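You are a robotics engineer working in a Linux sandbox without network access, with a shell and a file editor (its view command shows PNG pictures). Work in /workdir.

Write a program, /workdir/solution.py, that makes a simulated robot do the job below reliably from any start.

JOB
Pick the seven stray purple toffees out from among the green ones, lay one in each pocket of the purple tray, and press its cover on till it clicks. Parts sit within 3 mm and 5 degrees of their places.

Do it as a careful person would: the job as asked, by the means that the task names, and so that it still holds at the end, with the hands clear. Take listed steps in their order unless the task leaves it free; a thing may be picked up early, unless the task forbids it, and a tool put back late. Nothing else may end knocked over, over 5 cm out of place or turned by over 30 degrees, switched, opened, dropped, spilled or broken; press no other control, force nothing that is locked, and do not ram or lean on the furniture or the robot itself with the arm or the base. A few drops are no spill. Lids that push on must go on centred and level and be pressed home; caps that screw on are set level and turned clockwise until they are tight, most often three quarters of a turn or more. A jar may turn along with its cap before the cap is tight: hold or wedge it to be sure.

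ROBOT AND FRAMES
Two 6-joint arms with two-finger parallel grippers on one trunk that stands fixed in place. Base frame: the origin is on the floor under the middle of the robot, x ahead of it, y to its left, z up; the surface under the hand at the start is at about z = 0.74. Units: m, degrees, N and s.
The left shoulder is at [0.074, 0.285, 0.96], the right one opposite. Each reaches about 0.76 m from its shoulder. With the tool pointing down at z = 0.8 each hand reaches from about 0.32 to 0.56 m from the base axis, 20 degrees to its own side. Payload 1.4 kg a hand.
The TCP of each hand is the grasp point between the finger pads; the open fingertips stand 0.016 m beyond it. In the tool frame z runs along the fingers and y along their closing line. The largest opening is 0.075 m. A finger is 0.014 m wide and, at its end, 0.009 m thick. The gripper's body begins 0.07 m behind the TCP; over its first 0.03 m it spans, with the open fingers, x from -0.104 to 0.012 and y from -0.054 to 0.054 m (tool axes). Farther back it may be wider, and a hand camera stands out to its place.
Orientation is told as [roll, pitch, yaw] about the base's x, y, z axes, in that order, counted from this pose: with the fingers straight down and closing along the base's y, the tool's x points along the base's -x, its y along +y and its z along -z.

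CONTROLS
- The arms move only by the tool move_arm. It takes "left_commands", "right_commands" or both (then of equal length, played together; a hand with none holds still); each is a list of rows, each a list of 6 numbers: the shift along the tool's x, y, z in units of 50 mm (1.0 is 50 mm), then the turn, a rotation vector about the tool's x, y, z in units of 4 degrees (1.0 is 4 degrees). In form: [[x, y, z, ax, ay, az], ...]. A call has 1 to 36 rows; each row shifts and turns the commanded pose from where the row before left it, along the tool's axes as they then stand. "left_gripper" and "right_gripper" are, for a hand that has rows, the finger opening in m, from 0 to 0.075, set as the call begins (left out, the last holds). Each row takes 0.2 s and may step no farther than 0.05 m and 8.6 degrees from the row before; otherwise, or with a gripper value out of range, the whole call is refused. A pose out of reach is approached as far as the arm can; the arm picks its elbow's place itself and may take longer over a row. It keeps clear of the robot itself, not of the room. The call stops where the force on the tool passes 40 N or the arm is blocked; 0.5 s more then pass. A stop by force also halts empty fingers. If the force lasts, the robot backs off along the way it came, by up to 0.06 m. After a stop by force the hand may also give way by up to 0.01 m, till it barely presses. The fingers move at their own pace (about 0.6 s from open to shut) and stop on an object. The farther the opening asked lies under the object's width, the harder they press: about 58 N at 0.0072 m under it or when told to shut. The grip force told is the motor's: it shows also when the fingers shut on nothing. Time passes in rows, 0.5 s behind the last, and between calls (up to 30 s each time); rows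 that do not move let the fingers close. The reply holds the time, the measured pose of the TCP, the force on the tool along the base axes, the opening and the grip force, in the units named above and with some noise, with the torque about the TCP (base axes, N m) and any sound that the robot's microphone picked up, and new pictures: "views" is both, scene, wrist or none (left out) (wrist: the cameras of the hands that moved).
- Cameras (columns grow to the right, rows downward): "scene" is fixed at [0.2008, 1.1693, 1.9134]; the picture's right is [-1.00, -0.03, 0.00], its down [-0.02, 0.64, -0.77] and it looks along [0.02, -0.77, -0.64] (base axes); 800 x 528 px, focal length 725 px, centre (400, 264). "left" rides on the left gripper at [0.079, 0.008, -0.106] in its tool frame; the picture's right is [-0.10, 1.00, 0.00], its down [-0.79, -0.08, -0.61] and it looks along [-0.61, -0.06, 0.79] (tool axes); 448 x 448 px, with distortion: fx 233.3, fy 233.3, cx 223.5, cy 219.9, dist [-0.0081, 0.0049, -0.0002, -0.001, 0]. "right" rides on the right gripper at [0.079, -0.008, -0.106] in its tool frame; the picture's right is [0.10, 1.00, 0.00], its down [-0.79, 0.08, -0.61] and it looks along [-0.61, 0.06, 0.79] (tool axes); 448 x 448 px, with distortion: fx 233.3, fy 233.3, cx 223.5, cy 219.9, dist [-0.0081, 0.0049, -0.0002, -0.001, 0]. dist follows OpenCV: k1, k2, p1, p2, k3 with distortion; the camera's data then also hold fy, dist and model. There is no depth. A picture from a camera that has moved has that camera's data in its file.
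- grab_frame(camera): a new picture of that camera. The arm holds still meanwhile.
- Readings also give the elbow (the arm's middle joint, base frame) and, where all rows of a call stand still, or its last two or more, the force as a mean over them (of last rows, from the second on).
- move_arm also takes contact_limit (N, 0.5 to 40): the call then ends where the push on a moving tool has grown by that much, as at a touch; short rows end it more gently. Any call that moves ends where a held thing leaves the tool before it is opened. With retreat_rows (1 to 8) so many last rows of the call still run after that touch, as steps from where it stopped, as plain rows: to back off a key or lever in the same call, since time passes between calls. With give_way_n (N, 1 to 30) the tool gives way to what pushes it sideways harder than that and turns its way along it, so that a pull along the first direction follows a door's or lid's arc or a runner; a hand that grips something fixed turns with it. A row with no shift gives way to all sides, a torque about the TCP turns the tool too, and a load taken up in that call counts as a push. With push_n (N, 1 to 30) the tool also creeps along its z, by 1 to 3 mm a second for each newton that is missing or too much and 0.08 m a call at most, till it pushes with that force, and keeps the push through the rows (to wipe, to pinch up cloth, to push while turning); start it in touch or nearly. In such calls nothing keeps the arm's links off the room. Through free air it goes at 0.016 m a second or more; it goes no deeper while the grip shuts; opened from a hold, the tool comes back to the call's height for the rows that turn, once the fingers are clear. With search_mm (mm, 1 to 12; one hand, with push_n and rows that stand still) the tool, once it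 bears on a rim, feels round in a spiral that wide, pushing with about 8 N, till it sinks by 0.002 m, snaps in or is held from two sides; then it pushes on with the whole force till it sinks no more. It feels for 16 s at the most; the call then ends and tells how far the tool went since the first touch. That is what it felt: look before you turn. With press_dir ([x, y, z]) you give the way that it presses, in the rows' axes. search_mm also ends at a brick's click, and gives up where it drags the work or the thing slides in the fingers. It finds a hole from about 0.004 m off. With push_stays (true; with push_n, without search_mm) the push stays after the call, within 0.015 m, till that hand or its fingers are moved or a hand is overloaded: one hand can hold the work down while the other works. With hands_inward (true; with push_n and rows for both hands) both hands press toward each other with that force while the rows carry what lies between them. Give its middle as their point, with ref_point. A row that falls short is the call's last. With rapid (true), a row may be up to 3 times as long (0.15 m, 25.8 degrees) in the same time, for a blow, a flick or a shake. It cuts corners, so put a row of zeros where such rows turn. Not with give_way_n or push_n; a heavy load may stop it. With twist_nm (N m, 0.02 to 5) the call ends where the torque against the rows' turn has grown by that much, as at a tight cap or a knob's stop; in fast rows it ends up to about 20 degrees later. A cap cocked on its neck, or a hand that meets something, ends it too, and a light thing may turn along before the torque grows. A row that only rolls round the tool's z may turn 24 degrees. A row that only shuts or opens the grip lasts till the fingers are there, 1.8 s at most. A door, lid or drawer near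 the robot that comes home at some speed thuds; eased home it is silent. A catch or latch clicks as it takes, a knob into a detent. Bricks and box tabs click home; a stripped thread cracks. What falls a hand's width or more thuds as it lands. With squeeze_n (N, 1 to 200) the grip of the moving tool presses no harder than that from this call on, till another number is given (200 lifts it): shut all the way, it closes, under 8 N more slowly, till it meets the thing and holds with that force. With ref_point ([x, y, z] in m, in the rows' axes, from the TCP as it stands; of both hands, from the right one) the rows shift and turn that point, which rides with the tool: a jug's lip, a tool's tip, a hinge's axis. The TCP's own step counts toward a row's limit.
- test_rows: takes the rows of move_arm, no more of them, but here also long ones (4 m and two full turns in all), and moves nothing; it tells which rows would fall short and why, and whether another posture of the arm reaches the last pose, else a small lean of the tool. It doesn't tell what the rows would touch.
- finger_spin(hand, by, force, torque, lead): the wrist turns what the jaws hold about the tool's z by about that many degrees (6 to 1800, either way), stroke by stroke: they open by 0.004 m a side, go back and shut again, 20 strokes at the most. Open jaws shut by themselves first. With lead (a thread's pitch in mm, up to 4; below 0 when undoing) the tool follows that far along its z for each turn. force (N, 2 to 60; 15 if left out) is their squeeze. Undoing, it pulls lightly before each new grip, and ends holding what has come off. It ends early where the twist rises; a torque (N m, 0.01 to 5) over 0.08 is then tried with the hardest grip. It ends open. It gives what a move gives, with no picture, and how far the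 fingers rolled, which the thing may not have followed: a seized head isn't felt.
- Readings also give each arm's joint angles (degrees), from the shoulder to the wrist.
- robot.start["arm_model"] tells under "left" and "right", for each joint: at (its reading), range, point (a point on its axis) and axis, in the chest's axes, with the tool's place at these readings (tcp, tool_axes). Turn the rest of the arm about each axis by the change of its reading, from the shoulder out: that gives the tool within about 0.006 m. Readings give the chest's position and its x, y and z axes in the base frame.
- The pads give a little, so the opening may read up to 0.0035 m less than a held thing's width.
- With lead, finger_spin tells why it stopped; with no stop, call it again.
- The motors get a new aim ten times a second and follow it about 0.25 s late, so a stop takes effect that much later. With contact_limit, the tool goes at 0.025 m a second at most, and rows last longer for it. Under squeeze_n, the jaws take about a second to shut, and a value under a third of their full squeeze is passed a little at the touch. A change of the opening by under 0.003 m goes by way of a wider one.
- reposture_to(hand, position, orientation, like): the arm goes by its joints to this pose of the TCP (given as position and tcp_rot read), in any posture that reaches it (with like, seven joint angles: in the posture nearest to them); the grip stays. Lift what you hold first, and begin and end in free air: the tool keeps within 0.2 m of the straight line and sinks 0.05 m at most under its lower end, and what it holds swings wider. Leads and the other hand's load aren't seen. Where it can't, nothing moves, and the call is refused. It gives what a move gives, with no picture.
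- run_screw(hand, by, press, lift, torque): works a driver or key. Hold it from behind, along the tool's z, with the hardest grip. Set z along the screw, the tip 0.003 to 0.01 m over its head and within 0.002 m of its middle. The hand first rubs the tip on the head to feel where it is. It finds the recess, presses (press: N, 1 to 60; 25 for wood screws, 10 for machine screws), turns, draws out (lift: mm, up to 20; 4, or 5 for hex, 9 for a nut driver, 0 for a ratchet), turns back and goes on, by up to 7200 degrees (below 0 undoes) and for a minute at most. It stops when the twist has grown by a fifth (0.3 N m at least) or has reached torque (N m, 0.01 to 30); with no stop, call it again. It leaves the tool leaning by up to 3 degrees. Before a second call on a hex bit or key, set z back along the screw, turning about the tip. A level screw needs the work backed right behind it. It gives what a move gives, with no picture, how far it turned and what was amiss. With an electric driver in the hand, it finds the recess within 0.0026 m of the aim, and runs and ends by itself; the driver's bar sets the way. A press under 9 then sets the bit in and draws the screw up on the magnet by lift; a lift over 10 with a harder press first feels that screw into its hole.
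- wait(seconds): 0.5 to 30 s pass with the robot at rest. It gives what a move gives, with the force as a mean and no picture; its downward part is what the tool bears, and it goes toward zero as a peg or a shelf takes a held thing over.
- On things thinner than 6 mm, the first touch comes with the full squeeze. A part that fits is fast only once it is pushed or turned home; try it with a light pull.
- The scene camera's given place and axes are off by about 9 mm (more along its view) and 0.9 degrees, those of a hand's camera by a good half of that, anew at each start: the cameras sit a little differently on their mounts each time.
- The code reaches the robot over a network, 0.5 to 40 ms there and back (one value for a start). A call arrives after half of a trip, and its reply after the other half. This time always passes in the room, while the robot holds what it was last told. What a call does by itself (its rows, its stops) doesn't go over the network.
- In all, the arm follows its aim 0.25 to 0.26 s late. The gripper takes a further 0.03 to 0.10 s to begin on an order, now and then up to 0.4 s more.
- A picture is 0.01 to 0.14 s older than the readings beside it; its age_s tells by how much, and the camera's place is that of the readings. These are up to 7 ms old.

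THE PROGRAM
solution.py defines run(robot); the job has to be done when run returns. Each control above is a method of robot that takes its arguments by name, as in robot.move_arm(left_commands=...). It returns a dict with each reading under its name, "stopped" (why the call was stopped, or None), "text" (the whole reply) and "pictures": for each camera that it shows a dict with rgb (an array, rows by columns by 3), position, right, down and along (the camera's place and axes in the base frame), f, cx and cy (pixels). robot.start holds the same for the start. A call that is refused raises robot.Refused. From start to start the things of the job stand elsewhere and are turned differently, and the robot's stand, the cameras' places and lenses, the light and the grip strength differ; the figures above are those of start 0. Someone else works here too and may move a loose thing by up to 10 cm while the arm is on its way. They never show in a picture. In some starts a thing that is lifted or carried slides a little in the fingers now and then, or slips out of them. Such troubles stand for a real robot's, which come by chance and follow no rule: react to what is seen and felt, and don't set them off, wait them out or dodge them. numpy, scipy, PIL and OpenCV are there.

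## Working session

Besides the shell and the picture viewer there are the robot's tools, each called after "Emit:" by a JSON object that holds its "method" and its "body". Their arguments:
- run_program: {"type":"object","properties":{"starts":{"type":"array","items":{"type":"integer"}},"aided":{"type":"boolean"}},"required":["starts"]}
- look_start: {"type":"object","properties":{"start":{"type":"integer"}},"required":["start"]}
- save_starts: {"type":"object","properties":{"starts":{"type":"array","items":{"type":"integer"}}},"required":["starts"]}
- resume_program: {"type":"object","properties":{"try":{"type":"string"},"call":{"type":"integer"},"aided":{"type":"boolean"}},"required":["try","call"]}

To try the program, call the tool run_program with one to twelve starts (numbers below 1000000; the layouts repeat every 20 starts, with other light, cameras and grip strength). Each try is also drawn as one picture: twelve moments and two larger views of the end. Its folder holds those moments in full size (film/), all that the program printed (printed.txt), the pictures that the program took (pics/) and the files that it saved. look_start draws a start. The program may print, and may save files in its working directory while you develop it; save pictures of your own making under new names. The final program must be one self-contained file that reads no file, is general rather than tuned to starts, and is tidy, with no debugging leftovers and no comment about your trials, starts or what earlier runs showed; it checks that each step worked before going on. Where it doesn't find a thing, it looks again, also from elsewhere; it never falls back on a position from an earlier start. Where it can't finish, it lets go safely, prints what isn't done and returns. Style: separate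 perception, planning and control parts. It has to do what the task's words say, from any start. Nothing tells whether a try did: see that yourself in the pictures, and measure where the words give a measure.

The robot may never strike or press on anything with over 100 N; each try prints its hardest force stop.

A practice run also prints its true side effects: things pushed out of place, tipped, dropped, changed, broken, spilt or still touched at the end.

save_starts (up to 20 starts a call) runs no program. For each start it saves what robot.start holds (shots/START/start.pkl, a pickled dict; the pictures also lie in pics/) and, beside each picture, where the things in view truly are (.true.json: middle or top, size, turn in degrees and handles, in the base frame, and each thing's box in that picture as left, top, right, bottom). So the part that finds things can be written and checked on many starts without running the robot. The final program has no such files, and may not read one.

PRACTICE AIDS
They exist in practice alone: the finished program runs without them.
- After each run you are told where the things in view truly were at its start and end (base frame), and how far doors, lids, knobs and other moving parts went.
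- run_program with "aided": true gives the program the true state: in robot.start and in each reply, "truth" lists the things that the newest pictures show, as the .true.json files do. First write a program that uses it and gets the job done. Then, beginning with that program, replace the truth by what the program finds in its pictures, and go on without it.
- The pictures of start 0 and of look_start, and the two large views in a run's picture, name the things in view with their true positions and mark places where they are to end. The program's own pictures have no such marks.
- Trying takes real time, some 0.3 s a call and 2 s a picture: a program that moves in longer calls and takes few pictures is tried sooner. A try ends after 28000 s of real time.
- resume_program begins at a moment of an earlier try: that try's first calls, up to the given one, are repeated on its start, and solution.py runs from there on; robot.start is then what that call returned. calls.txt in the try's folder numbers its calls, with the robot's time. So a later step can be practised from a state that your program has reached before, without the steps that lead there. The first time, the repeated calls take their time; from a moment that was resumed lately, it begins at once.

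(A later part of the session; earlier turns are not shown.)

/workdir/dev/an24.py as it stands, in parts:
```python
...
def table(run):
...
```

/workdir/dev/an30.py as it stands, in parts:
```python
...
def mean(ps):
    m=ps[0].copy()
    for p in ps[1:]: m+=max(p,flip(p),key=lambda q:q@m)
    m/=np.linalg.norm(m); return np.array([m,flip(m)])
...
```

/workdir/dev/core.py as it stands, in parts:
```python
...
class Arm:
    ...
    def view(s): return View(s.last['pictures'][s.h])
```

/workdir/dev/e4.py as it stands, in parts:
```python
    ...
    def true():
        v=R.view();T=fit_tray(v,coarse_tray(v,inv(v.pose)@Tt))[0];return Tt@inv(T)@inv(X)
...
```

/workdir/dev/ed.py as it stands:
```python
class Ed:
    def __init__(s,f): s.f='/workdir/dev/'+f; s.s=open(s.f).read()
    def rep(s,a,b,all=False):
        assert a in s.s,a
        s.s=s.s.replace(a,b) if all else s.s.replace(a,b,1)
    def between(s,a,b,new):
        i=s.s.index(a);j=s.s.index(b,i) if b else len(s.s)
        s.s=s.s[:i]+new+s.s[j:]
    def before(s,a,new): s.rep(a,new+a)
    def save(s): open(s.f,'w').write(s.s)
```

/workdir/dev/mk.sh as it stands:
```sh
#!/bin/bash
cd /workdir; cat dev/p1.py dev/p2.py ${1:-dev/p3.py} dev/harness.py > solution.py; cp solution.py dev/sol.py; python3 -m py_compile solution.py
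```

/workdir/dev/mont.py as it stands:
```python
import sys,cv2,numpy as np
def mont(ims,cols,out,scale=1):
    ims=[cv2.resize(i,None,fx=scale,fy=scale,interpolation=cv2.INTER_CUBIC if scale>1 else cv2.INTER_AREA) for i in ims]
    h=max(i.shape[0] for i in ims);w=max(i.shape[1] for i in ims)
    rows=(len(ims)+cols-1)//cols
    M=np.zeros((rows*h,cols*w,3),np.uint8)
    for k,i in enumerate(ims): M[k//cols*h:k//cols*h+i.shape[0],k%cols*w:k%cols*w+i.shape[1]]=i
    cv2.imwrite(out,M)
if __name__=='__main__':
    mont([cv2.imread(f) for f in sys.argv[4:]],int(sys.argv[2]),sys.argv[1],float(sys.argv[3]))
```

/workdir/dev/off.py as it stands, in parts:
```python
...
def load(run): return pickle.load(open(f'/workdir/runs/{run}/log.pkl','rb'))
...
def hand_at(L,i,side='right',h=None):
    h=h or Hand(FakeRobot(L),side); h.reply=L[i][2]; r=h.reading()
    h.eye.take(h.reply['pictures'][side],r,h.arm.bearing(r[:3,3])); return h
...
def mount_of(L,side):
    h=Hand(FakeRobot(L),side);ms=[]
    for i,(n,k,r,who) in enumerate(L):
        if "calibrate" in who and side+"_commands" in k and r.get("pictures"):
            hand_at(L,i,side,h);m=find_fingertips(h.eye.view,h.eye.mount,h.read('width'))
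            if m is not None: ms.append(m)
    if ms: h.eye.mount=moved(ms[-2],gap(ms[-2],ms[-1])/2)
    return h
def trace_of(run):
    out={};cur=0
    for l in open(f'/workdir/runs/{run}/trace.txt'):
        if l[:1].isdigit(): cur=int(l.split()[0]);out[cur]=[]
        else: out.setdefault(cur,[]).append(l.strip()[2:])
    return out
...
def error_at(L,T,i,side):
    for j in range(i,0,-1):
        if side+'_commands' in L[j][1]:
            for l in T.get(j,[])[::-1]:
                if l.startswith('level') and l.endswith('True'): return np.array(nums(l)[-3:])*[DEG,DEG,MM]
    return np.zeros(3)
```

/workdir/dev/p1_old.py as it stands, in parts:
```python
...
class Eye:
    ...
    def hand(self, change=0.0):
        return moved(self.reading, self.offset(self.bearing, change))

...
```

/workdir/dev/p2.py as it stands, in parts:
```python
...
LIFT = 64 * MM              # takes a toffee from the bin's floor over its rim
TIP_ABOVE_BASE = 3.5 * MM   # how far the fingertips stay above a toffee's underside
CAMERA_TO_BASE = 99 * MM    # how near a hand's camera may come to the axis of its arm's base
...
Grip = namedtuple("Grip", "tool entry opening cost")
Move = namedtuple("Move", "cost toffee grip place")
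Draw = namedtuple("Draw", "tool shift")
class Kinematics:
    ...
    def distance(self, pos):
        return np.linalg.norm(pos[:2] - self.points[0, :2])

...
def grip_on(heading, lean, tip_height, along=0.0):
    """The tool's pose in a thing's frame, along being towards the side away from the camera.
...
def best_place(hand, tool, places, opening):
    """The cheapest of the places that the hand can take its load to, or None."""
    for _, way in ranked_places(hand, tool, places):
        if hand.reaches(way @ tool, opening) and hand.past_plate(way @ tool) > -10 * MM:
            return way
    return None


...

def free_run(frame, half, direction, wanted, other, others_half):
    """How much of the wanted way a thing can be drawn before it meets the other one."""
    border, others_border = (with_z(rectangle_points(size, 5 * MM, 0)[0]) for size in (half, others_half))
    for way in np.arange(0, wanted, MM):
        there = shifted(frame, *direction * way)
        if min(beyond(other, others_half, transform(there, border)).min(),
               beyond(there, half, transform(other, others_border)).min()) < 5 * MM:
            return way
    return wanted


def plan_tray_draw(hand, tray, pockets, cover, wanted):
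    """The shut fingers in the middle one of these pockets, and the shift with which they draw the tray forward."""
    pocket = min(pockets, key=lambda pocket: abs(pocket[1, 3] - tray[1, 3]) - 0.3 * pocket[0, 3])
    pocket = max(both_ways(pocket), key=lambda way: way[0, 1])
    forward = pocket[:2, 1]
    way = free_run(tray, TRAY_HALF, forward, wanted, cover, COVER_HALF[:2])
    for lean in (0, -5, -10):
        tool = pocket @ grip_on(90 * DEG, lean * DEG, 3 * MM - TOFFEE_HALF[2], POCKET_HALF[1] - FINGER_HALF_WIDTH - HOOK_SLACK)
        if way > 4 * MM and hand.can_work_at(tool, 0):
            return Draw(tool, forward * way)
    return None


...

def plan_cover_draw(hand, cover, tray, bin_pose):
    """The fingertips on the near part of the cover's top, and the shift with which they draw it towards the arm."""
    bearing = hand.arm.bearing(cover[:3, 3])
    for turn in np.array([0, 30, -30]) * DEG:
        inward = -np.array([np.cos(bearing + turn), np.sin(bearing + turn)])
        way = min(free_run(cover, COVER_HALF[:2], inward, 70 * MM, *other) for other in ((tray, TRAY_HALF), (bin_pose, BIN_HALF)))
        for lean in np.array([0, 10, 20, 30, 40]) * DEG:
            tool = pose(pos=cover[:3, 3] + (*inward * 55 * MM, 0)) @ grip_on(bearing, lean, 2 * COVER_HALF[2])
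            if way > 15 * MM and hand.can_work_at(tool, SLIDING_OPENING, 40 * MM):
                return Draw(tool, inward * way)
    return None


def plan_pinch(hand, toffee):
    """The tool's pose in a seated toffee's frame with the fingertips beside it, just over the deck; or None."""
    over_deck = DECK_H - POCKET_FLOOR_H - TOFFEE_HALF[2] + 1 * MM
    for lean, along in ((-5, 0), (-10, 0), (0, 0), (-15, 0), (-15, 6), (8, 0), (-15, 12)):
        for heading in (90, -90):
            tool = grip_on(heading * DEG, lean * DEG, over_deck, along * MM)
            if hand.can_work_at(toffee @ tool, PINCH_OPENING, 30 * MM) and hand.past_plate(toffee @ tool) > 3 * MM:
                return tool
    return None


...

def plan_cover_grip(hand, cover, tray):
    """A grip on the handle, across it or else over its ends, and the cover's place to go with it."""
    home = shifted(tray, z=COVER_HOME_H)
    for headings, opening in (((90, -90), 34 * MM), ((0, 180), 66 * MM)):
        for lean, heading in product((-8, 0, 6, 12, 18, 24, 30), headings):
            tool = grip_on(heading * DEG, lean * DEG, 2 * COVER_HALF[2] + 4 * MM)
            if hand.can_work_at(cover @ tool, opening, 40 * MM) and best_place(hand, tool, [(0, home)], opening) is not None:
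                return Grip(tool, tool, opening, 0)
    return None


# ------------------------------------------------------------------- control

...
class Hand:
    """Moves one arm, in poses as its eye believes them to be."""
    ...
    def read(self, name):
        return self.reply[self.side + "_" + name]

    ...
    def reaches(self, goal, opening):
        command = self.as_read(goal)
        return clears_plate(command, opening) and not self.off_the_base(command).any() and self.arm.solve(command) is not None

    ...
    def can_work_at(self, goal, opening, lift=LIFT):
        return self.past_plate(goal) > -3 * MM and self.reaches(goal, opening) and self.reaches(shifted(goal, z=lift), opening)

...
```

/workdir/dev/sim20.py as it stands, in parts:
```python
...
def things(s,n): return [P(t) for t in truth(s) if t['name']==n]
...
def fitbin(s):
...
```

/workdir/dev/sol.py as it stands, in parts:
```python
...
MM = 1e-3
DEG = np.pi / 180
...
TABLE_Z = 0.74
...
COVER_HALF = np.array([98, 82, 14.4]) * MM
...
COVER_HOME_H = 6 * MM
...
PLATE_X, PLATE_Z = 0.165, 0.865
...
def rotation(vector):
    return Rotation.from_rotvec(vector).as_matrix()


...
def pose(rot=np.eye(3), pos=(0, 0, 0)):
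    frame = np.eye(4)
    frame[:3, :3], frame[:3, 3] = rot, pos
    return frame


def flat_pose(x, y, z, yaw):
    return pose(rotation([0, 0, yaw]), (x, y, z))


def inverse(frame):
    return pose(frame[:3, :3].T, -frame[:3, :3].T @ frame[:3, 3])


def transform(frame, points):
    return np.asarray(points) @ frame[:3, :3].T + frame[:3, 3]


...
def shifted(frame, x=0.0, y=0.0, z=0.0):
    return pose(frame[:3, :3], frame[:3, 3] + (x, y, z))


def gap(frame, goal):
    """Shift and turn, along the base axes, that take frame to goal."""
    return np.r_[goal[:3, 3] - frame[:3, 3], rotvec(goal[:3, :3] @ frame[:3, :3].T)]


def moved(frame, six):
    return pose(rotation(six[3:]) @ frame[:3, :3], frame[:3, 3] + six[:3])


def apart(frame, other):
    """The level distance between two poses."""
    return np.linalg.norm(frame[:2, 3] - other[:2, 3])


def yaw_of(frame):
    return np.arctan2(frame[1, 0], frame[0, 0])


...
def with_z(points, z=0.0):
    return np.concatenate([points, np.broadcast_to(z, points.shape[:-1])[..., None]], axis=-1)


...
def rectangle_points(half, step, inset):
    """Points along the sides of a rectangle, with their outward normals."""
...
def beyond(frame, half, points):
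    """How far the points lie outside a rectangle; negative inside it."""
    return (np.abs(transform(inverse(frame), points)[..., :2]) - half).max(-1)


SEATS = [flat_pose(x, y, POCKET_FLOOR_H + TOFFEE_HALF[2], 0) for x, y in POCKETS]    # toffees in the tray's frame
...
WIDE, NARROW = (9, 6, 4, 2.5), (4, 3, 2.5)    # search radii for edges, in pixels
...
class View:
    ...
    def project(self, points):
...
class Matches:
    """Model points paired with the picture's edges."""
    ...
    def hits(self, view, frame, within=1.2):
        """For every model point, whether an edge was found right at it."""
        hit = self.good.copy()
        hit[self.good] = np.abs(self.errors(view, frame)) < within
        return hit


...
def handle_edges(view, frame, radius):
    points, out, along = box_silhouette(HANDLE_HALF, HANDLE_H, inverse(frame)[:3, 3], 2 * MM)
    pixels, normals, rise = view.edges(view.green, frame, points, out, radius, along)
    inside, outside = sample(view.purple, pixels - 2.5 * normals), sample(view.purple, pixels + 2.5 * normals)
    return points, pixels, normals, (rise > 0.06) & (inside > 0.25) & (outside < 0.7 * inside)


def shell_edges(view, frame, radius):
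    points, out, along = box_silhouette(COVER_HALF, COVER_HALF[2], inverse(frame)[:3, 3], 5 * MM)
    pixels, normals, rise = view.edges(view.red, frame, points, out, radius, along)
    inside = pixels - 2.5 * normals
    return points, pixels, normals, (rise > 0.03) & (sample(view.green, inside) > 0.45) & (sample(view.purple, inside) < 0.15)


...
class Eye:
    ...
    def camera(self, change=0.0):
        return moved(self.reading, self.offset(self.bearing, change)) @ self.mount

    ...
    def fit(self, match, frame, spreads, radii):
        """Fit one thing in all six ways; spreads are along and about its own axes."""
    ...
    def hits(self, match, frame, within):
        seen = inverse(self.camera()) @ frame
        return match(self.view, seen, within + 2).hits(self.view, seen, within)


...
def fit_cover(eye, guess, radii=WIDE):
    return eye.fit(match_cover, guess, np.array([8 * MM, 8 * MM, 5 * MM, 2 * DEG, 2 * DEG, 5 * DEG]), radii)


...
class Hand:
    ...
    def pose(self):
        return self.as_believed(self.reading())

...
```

```bash
cd /workdir/dev; cat > an40.py <<'EOF'
from off import *
import sys
ims=[]
for run,i,guess in (('024_start15',91,(570.48,-251.2,733.99,32.69)),('024_start15',96,(570.54,-250.8,734.17,32.68)),('024_start2',106,(587.6,-303.2,730,124.2)),('024_start7',104,(649.5,-419.6,743,87.1))):
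    L=load(run);T=trace_of(run);h=mount_of(L,'right');hand_at(L,i,'right',h);h.eye.error=error_at(L,T,i,'right')
    g=flat_pose(*np.array(guess[:3])*MM,guess[3]*DEG)
    c=h.eye.fit(match_handle,g,np.array([10*MM,10*MM,2*MM,.3*DEG,.3*DEG,6*DEG]),WIDE)
    f=fit_cover(h.eye,c.pose)
    seen=inverse(h.eye.camera())@f.pose
    im=cv2.resize(((h.reply['pictures']['right']['rgb'][...,::-1]/255.)**.7*255).astype('uint8'),None,fx=1.6,fy=1.6,interpolation=cv2.INTER_CUBIC)
    he,se=handle_edges(h.eye.view,seen,2.5),shell_edges(h.eye.view,seen,2.5)
    P=np.vstack([he[0],se[0]]);px=h.eye.view.project(transform(seen,P));m=Matches(he,se);hit=m.hits(h.eye.view,seen)
    for p,k in zip(px,hit): cv2.circle(im,tuple(((p+.5)*1.6).astype(int).tolist()),1,(0,255,0) if k else (0,0,255),-1)
    print(run,i,'handle',c.hits.mean(),len(he[0]),hit[:len(he[0])].mean(),len(se[0]),hit[len(he[0]):].mean(),f.pose[:3,3]*1e3)
    ims.append(im)
mont(ims,2,'/workdir/tmp/a.png')
EOF
python3 an40.py
```

```text
024_start15 91 handle 0.024390243902439025 82 0.04878048780487805 144 0.6319444444444444 [ 577.06 -248.81  734.21]
024_start15 96 handle 0.024390243902439025 82 0.07317073170731707 144 0.6388888888888888 [ 577.37 -248.74  734.29]
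024_start2 106 handle 0.7926829268292683 82 0.7804878048780488 144 0.3472222222222222 [ 587.56 -303.22  730.05]
024_start7 104 handle 0.5975609756097561 82 0.524390243902439 156 0.4935897435897436 [ 649.53 -419.63  743.  ]
```

View /workdir/tmp/a.png

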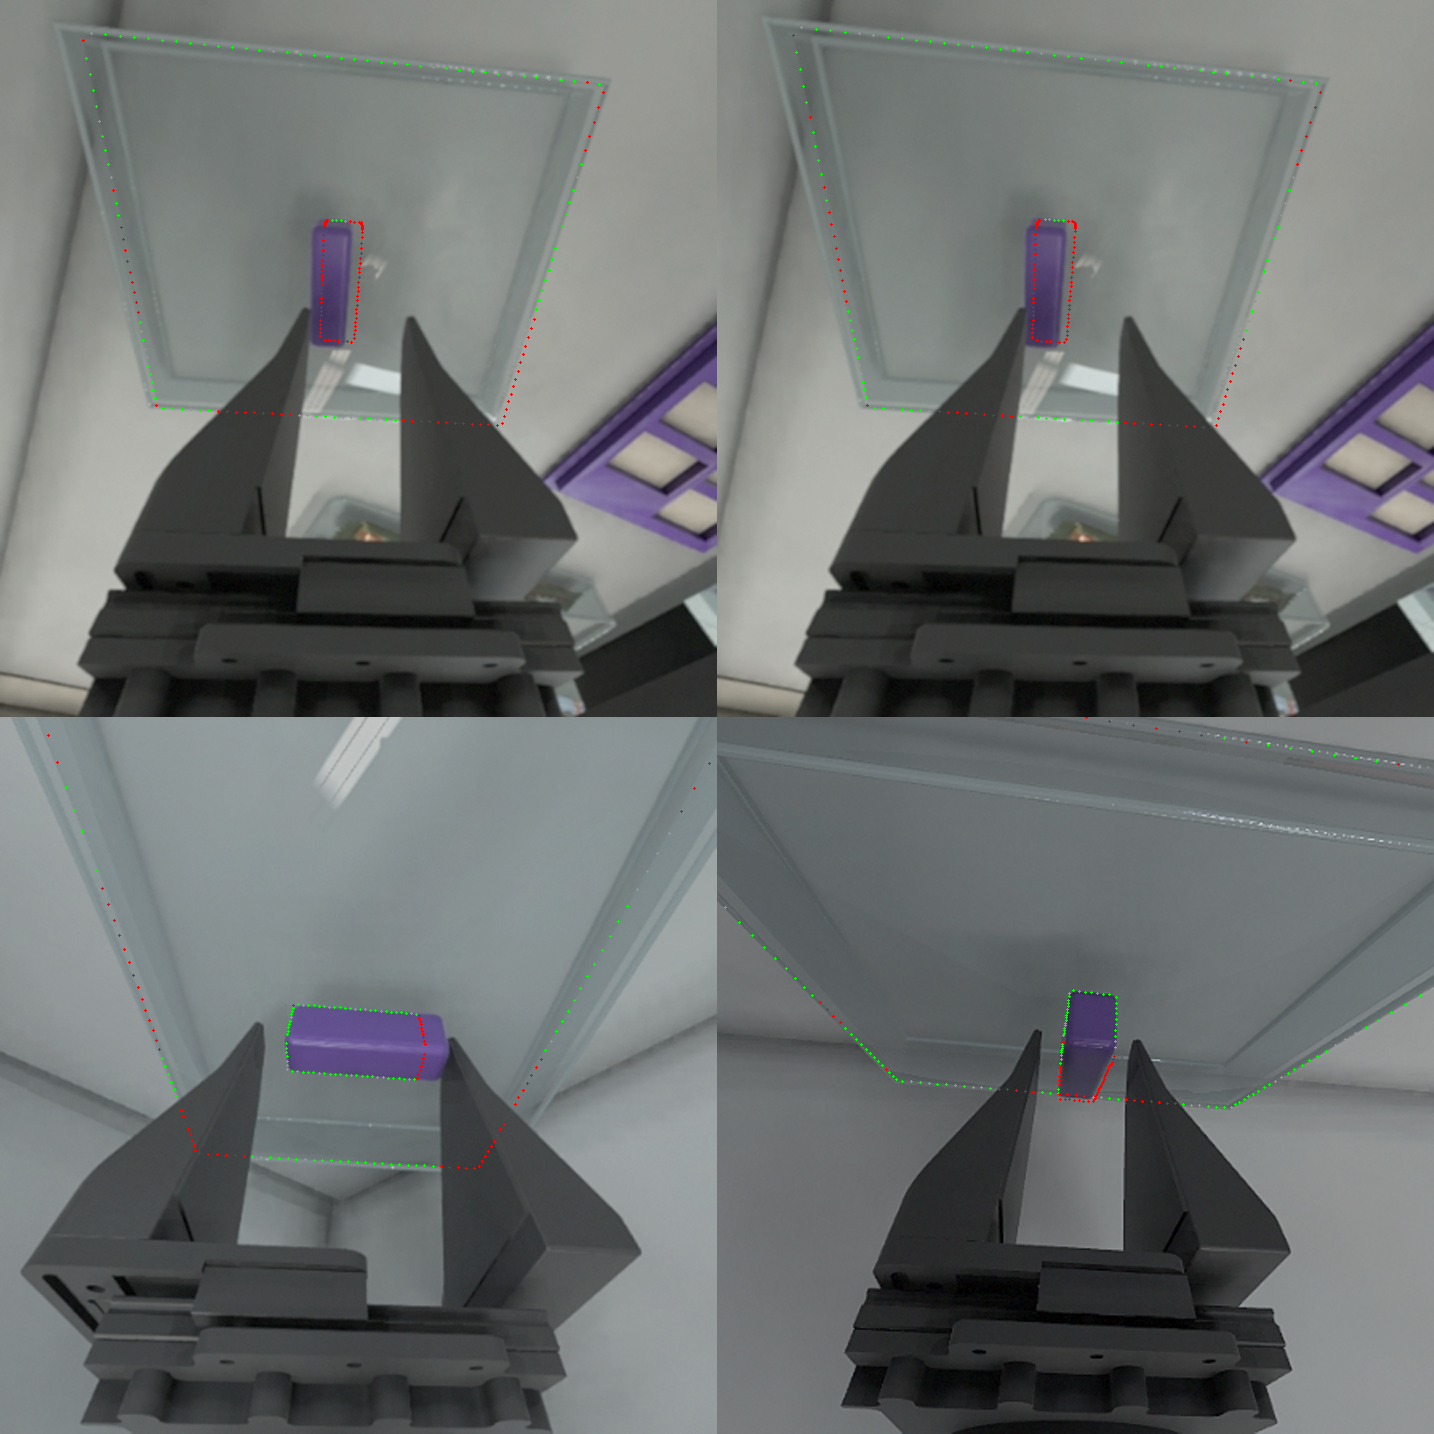

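```bash
cd /workdir/dev; python3 - <<'EOF'
from off import *
L=load('024_start2')
for i in (98,101,103,106,112,116,167,168,169,170,171,172,173,178,182,183,184,185,191,197):
    r=L[i][2]; print(i,r['right_position'],r['right_tcp_rot'],r['right_joint angles'],r['right_force'])
L=load('024_start7')
for i in (52,56,98,104,106,108):
    r=L[i][2]; print(i,r['right_position'],r['right_tcp_rot'],r['right_joint angles'],r['right_force'])
EOF
cd ..; for r in runs/02[0-3]_*; do echo -n "$r: "; grep -A2 'locate_cover>look_at' $r/trace.txt | grep '# cover \[' | awk '{print}' | sed 's/.*cover \[ *//; s/\].*\] / /' | awk '$5>0.5{printf "(%.0f %.0f %.0f) ", $1,$2,$4}'; n=$(echo $r | sed 's/.*start//'); python3 - $((n%20)) <<'EOF'
import json,glob,sys
for f in glob.glob(f'/workdir/shots/{sys.argv[1]}/pics/*.true.json'):
    t=[t for t in json.load(open(f))['things'] if t['name']=='tray cover']
    if t: print('   layout',t[0]['centre'][:2],t[0]['yaw']%180); break
else: print()
EOF
done
```

```text
98 [0.5771, -0.2953, 0.8359] [4.0, -8.5, -54.3] [-1.9, 63.5, 0.0, 39.8, 68.3, 94.2, 51.7] [0.3, -0.2, 1.0]
101 [0.5846, -0.2981, 0.813] [2.9, -9.7, -54.4] [-1.7, 67.7, 0.0, 36.7, 67.4, 95.9, 52.1] [-4.3, 0.2, -1.3]
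103 [0.5892, -0.2984, 0.8136] [2.3, -12.2, -55.9] [-0.9, 67.8, 0.0, 36.2, 67.0, 98.6, 54.0] [-2.5, 0.5, -0.8]
106 [0.586, -0.2984, 0.7915] [2.5, -11.4, -56.3] [-1.2, 67.3, 0.0, 42.2, 61.8, 97.9, 54.2] [1.6, 0.1, 3.3]
112 [0.5886, -0.2983, 0.7897] [3.0, -12.2, -56.1] [-1.1, 67.0, 0.0, 43.3, 60.1, 98.2, 54.1] [-3.7, 0.3, 7.2]
116 [0.5915, -0.2986, 0.8343] [3.0, -12.6, -56.6] [-1.0, 67.6, 0.0, 32.1, 70.7, 98.6, 54.5] [-3.9, -0.5, -1.7]
167 [0.5935, -0.2971, 0.8497] [4.0, -12.8, -56.0] [-0.9, 67.3, 0.0, 29.2, 72.8, 98.2, 53.8] [-11.0, 1.1, 0.2]
168 [0.6043, -0.2972, 0.8695] [7.2, -15.0, -56.8] [-0.9, 65.0, 0.0, 29.6, 70.9, 98.2, 53.8] [-9.7, -0.3, -0.5]
169 [0.5992, -0.2971, 0.8536] [5.4, -13.8, -56.3] [-0.9, 66.3, 0.0, 30.4, 70.9, 98.2, 53.8] [-11.6, 0.0, -3.4]
170 [0.5987, -0.2973, 0.8519] [5.3, -13.7, -56.3] [-0.9, 66.5, 0.0, 30.4, 70.9, 98.2, 53.8] [-11.3, -0.1, -3.7]
171 [0.5998, -0.297, 0.8533] [5.5, -13.9, -56.3] [-0.9, 66.5, 0.0, 30.2, 70.9, 98.2, 53.9] [-12.5, 0.2, -2.2]
172 [0.5998, -0.297, 0.8533] [5.5, -13.9, -56.3] [-0.9, 66.5, 0.0, 30.1, 70.9, 98.2, 53.9] [-12.2, 1.0, -3.3]
173 [0.5774, -0.2973, 0.7943] [-0.1, -10.4, -55.3] [-0.9, 68.5, 0.0, 39.1, 66.3, 98.5, 54.0] [9.6, 0.5, 1.4]
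178 [0.5888, -0.2982, 0.8034] [3.4, -12.7, -56.2] [-1.0, 65.3, 0.0, 43.4, 61.1, 98.4, 54.1] [-9.3, 0.9, 2.1]
182 [0.6022, -0.2996, 0.8668] [6.4, -14.5, -56.9] [-1.2, 66.3, 0.0, 27.6, 72.6, 98.2, 53.9] [0.5, 0.8, -1.3]
183 [0.6193, -0.2998, 0.8686] [9.7, -16.6, -57.8] [-1.2, 66.9, 0.0, 26.6, 69.2, 98.2, 54.0] [-10.3, 0.2, -2.8]
184 [0.6058, -0.2998, 0.8495] [6.5, -14.5, -57.0] [-1.2, 66.9, 0.0, 30.3, 69.1, 98.2, 54.0] [-21.8, 0.5, -5.6]
185 [0.5983, -0.2994, 0.8269] [4.2, -13.2, -56.4] [-1.1, 68.1, 0.0, 32.8, 68.1, 98.3, 54.0] [9.0, -0.4, -0.5]
191 [0.5852, -0.2903, 0.802] [4.4, -14.5, -56.2] [0.2, 61.1, 0.0, 52.1, 54.9, 99.5, 54.8] [-2.2, 0.6, 0.1]
197 [0.583, -0.2848, 0.8057] [5.3, -16.2, -57.5] [1.2, 58.1, 0.0, 57.2, 51.6, 100.9, 56.7] [-0.3, -0.4, 1.0]
52 [0.6032, -0.4136, 0.8314] [-1.7, -30.1, -11.2] [-11.3, 51.9, 0.0, 66.0, 32.0, 91.6, -0.1] [-4.1, 1.5, -0.3]
56 [0.6051, -0.4168, 0.7904] [-1.3, -30.5, -11.5] [-11.7, 55.5, 0.0, 69.2, 24.8, 91.2, -0.1] [-1.5, 1.0, 5.5]
98 [0.6376, -0.4241, 0.8305] [-1.1, -29.1, -3.3] [-12.5, 65.6, 0.0, 39.7, 45.8, 86.7, -8.0] [2.0, -0.4, 0.5]
104 [0.644, -0.4204, 0.7943] [0.9, -30.1, -3.1] [-12.7, 68.2, 0.0, 43.2, 39.0, 84.3, -8.3] [-0.1, 0.5, 0.3]
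106 [0.6463, -0.421, 0.7976] [0.9, -30.5, -3.0] [-12.7, 68.4, 0.0, 42.1, 39.5, 84.2, -8.4] [-0.2, 0.1, -0.1]
108 [0.6418, -0.42, 0.8391] [1.2, -29.3, -3.1] [-12.7, 68.0, 0.0, 33.1, 50.1, 84.2, -8.4] [-3.9, 0.5, -1.7]
runs/020_start0: (486 -277 101) (486 -275 101) (486 -277 101)    layout [0.484, -0.272] 98.0
runs/020_start13: (506 -285 138) (506 -290 138)    layout [0.506, -0.282] 138.0
runs/020_start17: (458 -298 60) (456 -300 61)    layout [0.459, -0.303] 66.0
runs/020_start3: (509 -358 125)    layout [0.511, -0.36] 128.0
runs/020_start7: (596 -401 77)    layout [0.602, -0.401] 80.0
runs/020_start8: (516 -287 29)    layout [0.513, -0.289] 28.0
runs/021_start1: (463 -257 98) (467 -258 97)    layout [0.461, -0.261] 101.0
runs/021_start10: (527 -283 9) (527 -282 9)    layout [0.527, -0.282] 6.0
runs/021_start11: (500 -556 109)    layout [0.498, -0.56] 108.0
runs/021_start13: (506 -284 138) (505 -285 138) (506 -285 138)    layout [0.506, -0.282] 138.0
runs/021_start14: (521 -298 43) (520 -298 43)    layout [0.518, -0.296] 40.0
runs/021_start17: (458 -298 61) (556 -295 60) (557 -298 60) (558 -296 60)    layout [0.459, -0.303] 66.0
runs/021_start19: (502 -277 157) (511 -277 158)    layout [0.5, -0.277] 157.0
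runs/021_start2: (558 -248 127) (561 -249 126) (563 -251 126) (565 -253 126)    layout [0.507, -0.297] 129.0
runs/021_start23: (509 -357 125)    layout [0.511, -0.36] 128.0
runs/021_start25: (539 -274 164) (539 -275 163)    layout [0.538, -0.272] 160.0
runs/021_start28: (513 -287 28) (513 -288 28)    layout [0.513, -0.289] 28.0
runs/021_start9: (503 -283 121) (505 -283 121)    layout [0.504, -0.283] 122.0
runs/022_start0:    layout [0.484, -0.272] 98.0
runs/023_start12: (579 -265 175)    layout [0.576, -0.266] 177.0
runs/023_start18: (503 -263 172) (506 -261 172)    layout [0.505, -0.257] 168.0
runs/023_start2: (510 -295 126)    layout [0.507, -0.297] 129.0
runs/023_start23: (509 -357 125) (508 -358 125)    layout [0.511, -0.36] 128.0
runs/023_start24: (503 -297 36) (504 -297 37)    layout [0.501, -0.298] 37.0
runs/023_start26: (466 -337 173) (466 -336 173)    layout [0.464, -0.334] 172.0
runs/023_start27: (599 -402 77)    layout [0.602, -0.401] 80.0
runs/023_start30: (527 -283 10) (526 -284 10)    layout [0.527, -0.282] 6.0
runs/023_start33: (506 -286 138) (506 -286 139) (507 -286 138)    layout [0.506, -0.282] 138.0
runs/023_start35: (549 -262 33)    layout [0.551, -0.258] 26.0
runs/023_start36: (442 -306 80) (442 -306 80) (441 -307 80) (441 -305 80)    layout [0.443, -0.309] 82.0
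runs/023_start37: (458 -293 60) (458 -294 60) (458 -294 60) (457 -297 60) (459 -292 60) (457 -296 60)    layout [0.459, -0.303] 66.0
```

```bash
cd /workdir/dev; cat sim20.py | head -60
```

```text
import sys,time; sys.path.insert(0,'/workdir/dev')
from off import *
from kin import truth
sol.dbg=lambda *a:None
def P(t): return flat_pose(*t['centre'],np.radians(t['yaw']))
def bin_of(s):
    b=[t for t in truth(s) if 'bin' in t['name']]
    return flat_pose(*b[0]['centre'][:2],TABLE_Z,np.radians(b[0]['yaw'])) if b else None
def things(s,n): return [P(t) for t in truth(s) if t['name']==n]
ref=[s for s in range(20) if bin_of(s) is not None]
def cluster(name):
    C=[]
    for s in ref:
        for t in things(s,name):
            t=inverse(bin_of(s))@t
            for c in C:
                if apart(c[0],t)<22*MM: c.append(t);break
            else: C.append([t])
    return [flat_pose(*np.mean([t[:3,3] for t in c],0),np.angle(np.mean([np.exp(2j*yaw_of(t)) for t in c]))/2) for c in C]
PU,GR=cluster('purple toffee'),cluster('green toffee')
GH=np.array([t['size'] for t in truth(0) if t['name']=='green toffee'][0])[:2]/2
def fitbin(s):
    b=bin_of(s)
    if b is not None: return b
    pts=np.array([t[:3,3] for t in things(s,'purple toffee')]); best=None
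    for yaw in np.arange(-115,-65,.5)*DEG:
        b=flat_pose(0,0,TABLE_Z,yaw); q=transform(b,[p[:3,3] for p in PU]); b=shifted(b,*(pts.mean(0)-q.mean(0))[:2]); q=transform(b,[p[:3,3] for p in PU])
        e=np.linalg.norm(pts[:,None,:2]-q[None,:,:2],axis=2).min(1).sum()
        if best is None or e<best[0]: best=(e,b)
    return best[1]
class FakeEye:
    def __init__(s,boxes): s.boxes=boxes; s.view=type('v',(),{'soft':np.zeros((2,2,3))})
    def camera(s): return pose(pos=(0.3,0,1.))
    def from_above(s,im,centre,reach,z,cell):
        span=np.arange(-round(reach/cell),round(reach/cell)+1)*cell; places=np.dstack(np.meshgrid(centre[0]+span,centre[1]+span)); b=np.ones(places.shape[:2])
        for f,h in s.boxes: b[beyond(f,h,with_z(places))<1*MM]=0
        b[places[...,0]<.16]=0
        return b,places
def desc(m): return f"{m.cost:.0f}(l{np.arcsin(-m.grip.tool[2,0])/DEG:.0f} t{rotvec(m.grip.tool[:3,:3].T@m.grip.entry[:3,:3])[0]/DEG:.0f} w{m.grip.opening/MM:.0f})"
def simulate(s):
    st=pickle.load(open(f'/workdir/shots/{s}/start.pkl','rb')); rob=type('R',(),{'start':st})
    R,Lh=Hand(rob,'right'),Hand(rob,'left'); B=fitbin(s)
    flat=lambda t:flat_pose(*t[:2,3],TABLE_Z,yaw_of(t))
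    tray,cover=flat(things(s,'tasting tray')[0]),flat(things(s,'tray cover')[0])
    lying=lambda t:flat_pose(*t[:2,3],LYING_Z-TABLE_Z,yaw_of(t))
    pur=[lying(inverse(B)@t) for t in things(s,'purple toffee')]; gr=[inverse(B)@t for t in things(s,'green toffee')]
    gr+=[g for g in GR if all(apart(g,o)>25*MM for o in gr)]
    out=[]; empty=set(range(7))
    def pockets():
        poses=sorted((tray@SEATS[n] for n in empty),key=lambda p:p[0,3]); return [(80*(p[0,3]-poses[0][0,3]),p) for p in poses]
    pk=[p for _,p in pockets()]
    if pk[0][0,3]<=PLATE_X+57*MM:
        d=plan_tray_draw(R,tray,pk,cover,min(PLATE_X+70*MM-pk[0][0,3],LONGEST_DRAW))
        if d: tray=shifted(tray,*d.shift)
        out.append(f"tray+{0 if not d else np.linalg.norm(d.shift)/MM:.0f}->{pockets()[0][1][0,3]/MM:.0f}")
    hid=[(B@t)[0,3] for t in pur if (B@t)[0,3]<PLATE_X+65*MM and not any(can_grip(h,shifted(B@t,x=-4*MM)) for h in (R,Lh))]
    if hid:
        for h in (R,Lh):
            d=plan_bin_draw(h,B,cover,min(PLATE_X+70*MM-min(hid),LONGEST_DRAW))
            if d: B=shifted(B,*d.shift); break
```

```bash
cd /workdir/dev; cat > e_cov.py <<'EOF'
from ed import Ed
e=Ed('p2.py')
e.between("def plan_cover_draw(","def plan_pinch(","")
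e.between("def plan_cover_grip(","# ------------------------------------------------------------------- control",'''def cover_grips(hand, cover, leans, headings, lift):
    """The grips on the handle, across it or over its ends, that the arm can take with some reach to spare."""
    outward = rotation([0, 0, hand.arm.bearing(cover[:3, 3])]) @ (12 * MM, 0, 0)
    for lean, heading in product(leans, headings):
        tool, opening = grip_on(heading * DEG, lean * DEG, 2 * COVER_HALF[2] + 4 * MM), (36 if heading % 180 else 72) * MM
        if hand.can_work_at(cover @ tool, opening, lift) and hand.reaches(shifted(cover @ tool, *outward[:2], lift), opening):
            yield Grip(tool, tool, opening, 0)


def plan_cover_grip(hand, cover, tray):
    """A grip across the handle with which the cover can be put on the tray, or None."""
    home = [(0, shifted(tray, z=COVER_HOME_H))]
    return next((grip for grip in cover_grips(hand, cover, (-8, 0, 6, 12, 18, 24), (90, -90), COVER_LIFT)
                 if best_place(hand, grip.tool, home, grip.opening) is not None), None)


def plan_cover_relay(hand, cover, tray, bin_pose):
    """A move of the cover over the bare table to where there is a grip for putting it on, or else just nearer; or None."""
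    def has_room(place):
        return all(clearance(moved(cover, gap(cover, place) * share), COVER_HALF[:2], *other) > room
                   for other in ((tray, TRAY_HALF), (bin_pose, BIN_HALF)) for share, room in ((0.33, 0), (0.66, 3 * MM), (1, 10 * MM)))

    bearing = hand.arm.bearing(cover[:3, 3])
    ways = sorted(product((0, 30, 60, 90, 120, 150), (0, 30, -30, 60, -60), (0, 25, -25, 50, -50, 75, -75)),
                  key=lambda way: way[0] + abs(way[1]) + abs(way[2]))
    places = [moved(cover, np.r_[rotation([0, 0, bearing]) @ (-inward * MM, aside * MM, 0), 0, 0, turn * DEG]) for inward, aside, turn in ways]
    good = (place for place in places if has_room(place)
            and all(plan_cover_grip(hand, shifted(place, x), tray) for x in (-10 * MM, 10 * MM)))
    grips = list(cover_grips(hand, cover, (0, 10, 20, 28, 36), (90, -90, 0, 180), 36 * MM))
    for place in good if grips else ():
        for grip in sorted(grips, key=lambda grip: grip.opening):
            if hand.can_work_at(place @ grip.tool, grip.opening, 36 * MM):
                return Move(0, cover, grip, place)
    return None


''')
e.between("def free_run(","def plan_tray_draw(",'''def clearance(frame, half, other, others_half):
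    """The distance between two rectangles on the table."""
    border, others_border = (with_z(rectangle_points(size, 5 * MM, 0)[0]) for size in (half, others_half))
    return min(beyond(other, others_half, transform(frame, border)).min(), beyond(frame, half, transform(other, others_border)).min())


def free_run(frame, half, direction, wanted, cover):
    """How much of the wanted way a thing can be drawn before it meets the cover."""
    return next((way for way in np.arange(0, wanted, MM)
                 if clearance(shifted(frame, *direction * way), half, cover, COVER_HALF[:2]) < 5 * MM), wanted)


''')
e.rep("wanted, cover, COVER_HALF[:2])\n    for","wanted, cover)\n    for",all=True)
e.rep("TIP_ABOVE_BASE =","COVER_LIFT = 56 * MM        # takes the cover over the bin's rim\nTIP_ABOVE_BASE =")
e.rep('"cost toffee grip place"','"cost thing grip place"')
e.save()
EOF
python3 e_cov.py; ./mk.sh; cat > an41.py <<'EOF'
import sys; sys.argv=sys.argv[:1]
src=open('/workdir/dev/sim20.py').read().split('def simulate')[0]; exec(src)
rng=np.random.default_rng(0)
flat=lambda t:flat_pose(*t[:2,3],TABLE_Z,yaw_of(t))
def d(g): return f"l{np.arcsin(-g.tool[2,0])/DEG:.0f}w{g.opening/MM:.0f}"
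for s in range(20):
    st=pickle.load(open(f'/workdir/shots/{s}/start.pkl','rb')); rob=type('R',(),{'start':st}); R=Hand(rob,'right'); B=fitbin(s)
    tray,cover=flat(things(s,'tasting tray')[0]),flat(things(s,'tray cover')[0]); out=[]
    room=min((tray@S)[0,3] for S in SEATS)-PLATE_X
    if room<57*MM: tray=shifted(tray,free_run(tray,TRAY_HALF,np.array([1.,0]),min(70*MM-room,32*MM),cover))
    for k,a in enumerate((None,0,45,-45,90,-90)):
        c=cover if a is None else moved(cover,np.r_[.1*np.cos(a*DEG),.1*np.sin(a*DEG),0,0,0,rng.uniform(-.5,.5)])
        if clearance(c,COVER_HALF[:2],B,BIN_HALF)<0 or clearance(c,COVER_HALF[:2],tray,TRAY_HALF)<0 and k: out.append('-');continue
        g=plan_cover_grip(R,c,tray)
        if g: out.append(d(g));continue
        t=time.time();m=plan_cover_relay(R,c,tray,B)
        out.append(f"[NONE r{R.arm.distance(c[:3,3]):.3f} {time.time()-t:.0f}s]" if m is None else f"[{d(m.grip)} {apart(c,m.place)/MM:.0f}mm {gap(c,m.place)[5]/DEG:.0f}d {time.time()-t:.0f}s]")
    print(s,cover[:2,3],' '.join(out),flush=True)
EOF
python3 an41.py
```

```text
0 [ 0.48 -0.27] l-0w36 [l20w36 30mm 0d 1s] l12w36 l12w36 - -
1 [ 0.46 -0.26] l-8w36 l12w36 l12w36 l6w36 - -
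2 [ 0.51 -0.3 ] l-0w36 [l36w36 42mm 0d 3s] [l20w36 30mm 0d 1s] l-8w36 l6w36 l-8w36
3 [ 0.51 -0.36] l-0w36 [l28w36 60mm 0d 2s] [l20w36 30mm 0d 1s] [l28w36 60mm 0d 3s] - l6w36
4 [ 0.5 -0.3] l-8w36 [l20w72 60mm 0d 3s] [l20w72 30mm 0d 1s] [l20w36 0mm -25d 0s] l-8w36 l-0w36
5 [ 0.54 -0.27] l-8w36 [l36w72 60mm 0d 2s] [l28w72 60mm 25d 5s] [l28w72 60mm 0d 3s] - l-8w36
6 [ 0.46 -0.33] l-8w36 [l20w72 0mm -25d 1s] l-8w36 l-8w36 - l-8w36
7 [ 0.6 -0.4] l24w36 [NONE r0.650 0s] [l36w36 90mm 0d 5s] [NONE r0.636 0s] l24w36 [l28w36 30mm 0d 1s]
8 [ 0.51 -0.29] l-8w36 [l36w36 30mm 0d 1s] [l20w72 67mm 0d 3s] [l20w36 30mm -25d 2s] - l-0w36
9 [ 0.5  -0.28] l-0w36 [l28w36 60mm 0d 3s] [l20w36 30mm 0d 1s] [l20w36 30mm 0d 1s] - l-8w36
10 [ 0.53 -0.28] l-8w36 [l28w72 60mm 0d 2s] [l28w72 60mm 0d 2s] [l28w36 42mm 0d 2s] - l-8w36
11 [ 0.5  -0.56] [l20w36 30mm 25d 1s] [l36w36 120mm 0d 10s] [l28w36 67mm 25d 3s] [l36w72 95mm 0d 9s] - [l28w36 108mm 0d 6s]
12 [ 0.58 -0.27] [l20w72 30mm 0d 1s] [NONE r0.617 0s] [l36w72 90mm 0d 5s] [l36w72 90mm 0d 5s] [l20w72 42mm 25d 3s] [l20w72 30mm 0d 1s]
13 [ 0.51 -0.28] l-0w36 [l36w36 42mm 0d 2s] [l20w36 30mm 0d 1s] [l20w72 30mm 0d 1s] l6w36 l-0w36
14 [ 0.52 -0.3 ] l-0w36 [l28w36 60mm -25d 5s] [l20w36 60mm 0d 3s] [l28w36 30mm -25d 2s] - l6w36
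15 [ 0.55 -0.26] l-8w36 [l36w72 90mm 0d 6s] [l28w72 60mm 0d 2s] [l28w36 90mm 0d 4s] [l20w36 42mm -25d 1s] l-8w36
16 [ 0.44 -0.31] l-8w36 l12w36 l6w36 l6w36 - l-8w36
17 [ 0.46 -0.3 ] l-8w36 [l10w36 30mm 0d 1s] l6w36 l6w36 - l-8w36
18 [ 0.51 -0.26] l-8w36 [l28w72 60mm 0d 3s] [l20w72 30mm 25d 1s] [l20w36 30mm 0d 1s] - l-8w36
19 [ 0.5  -0.28] l-8w36 [l20w72 30mm 25d 2s] - [l20w72 30mm 0d 1s] - l-8w36
```

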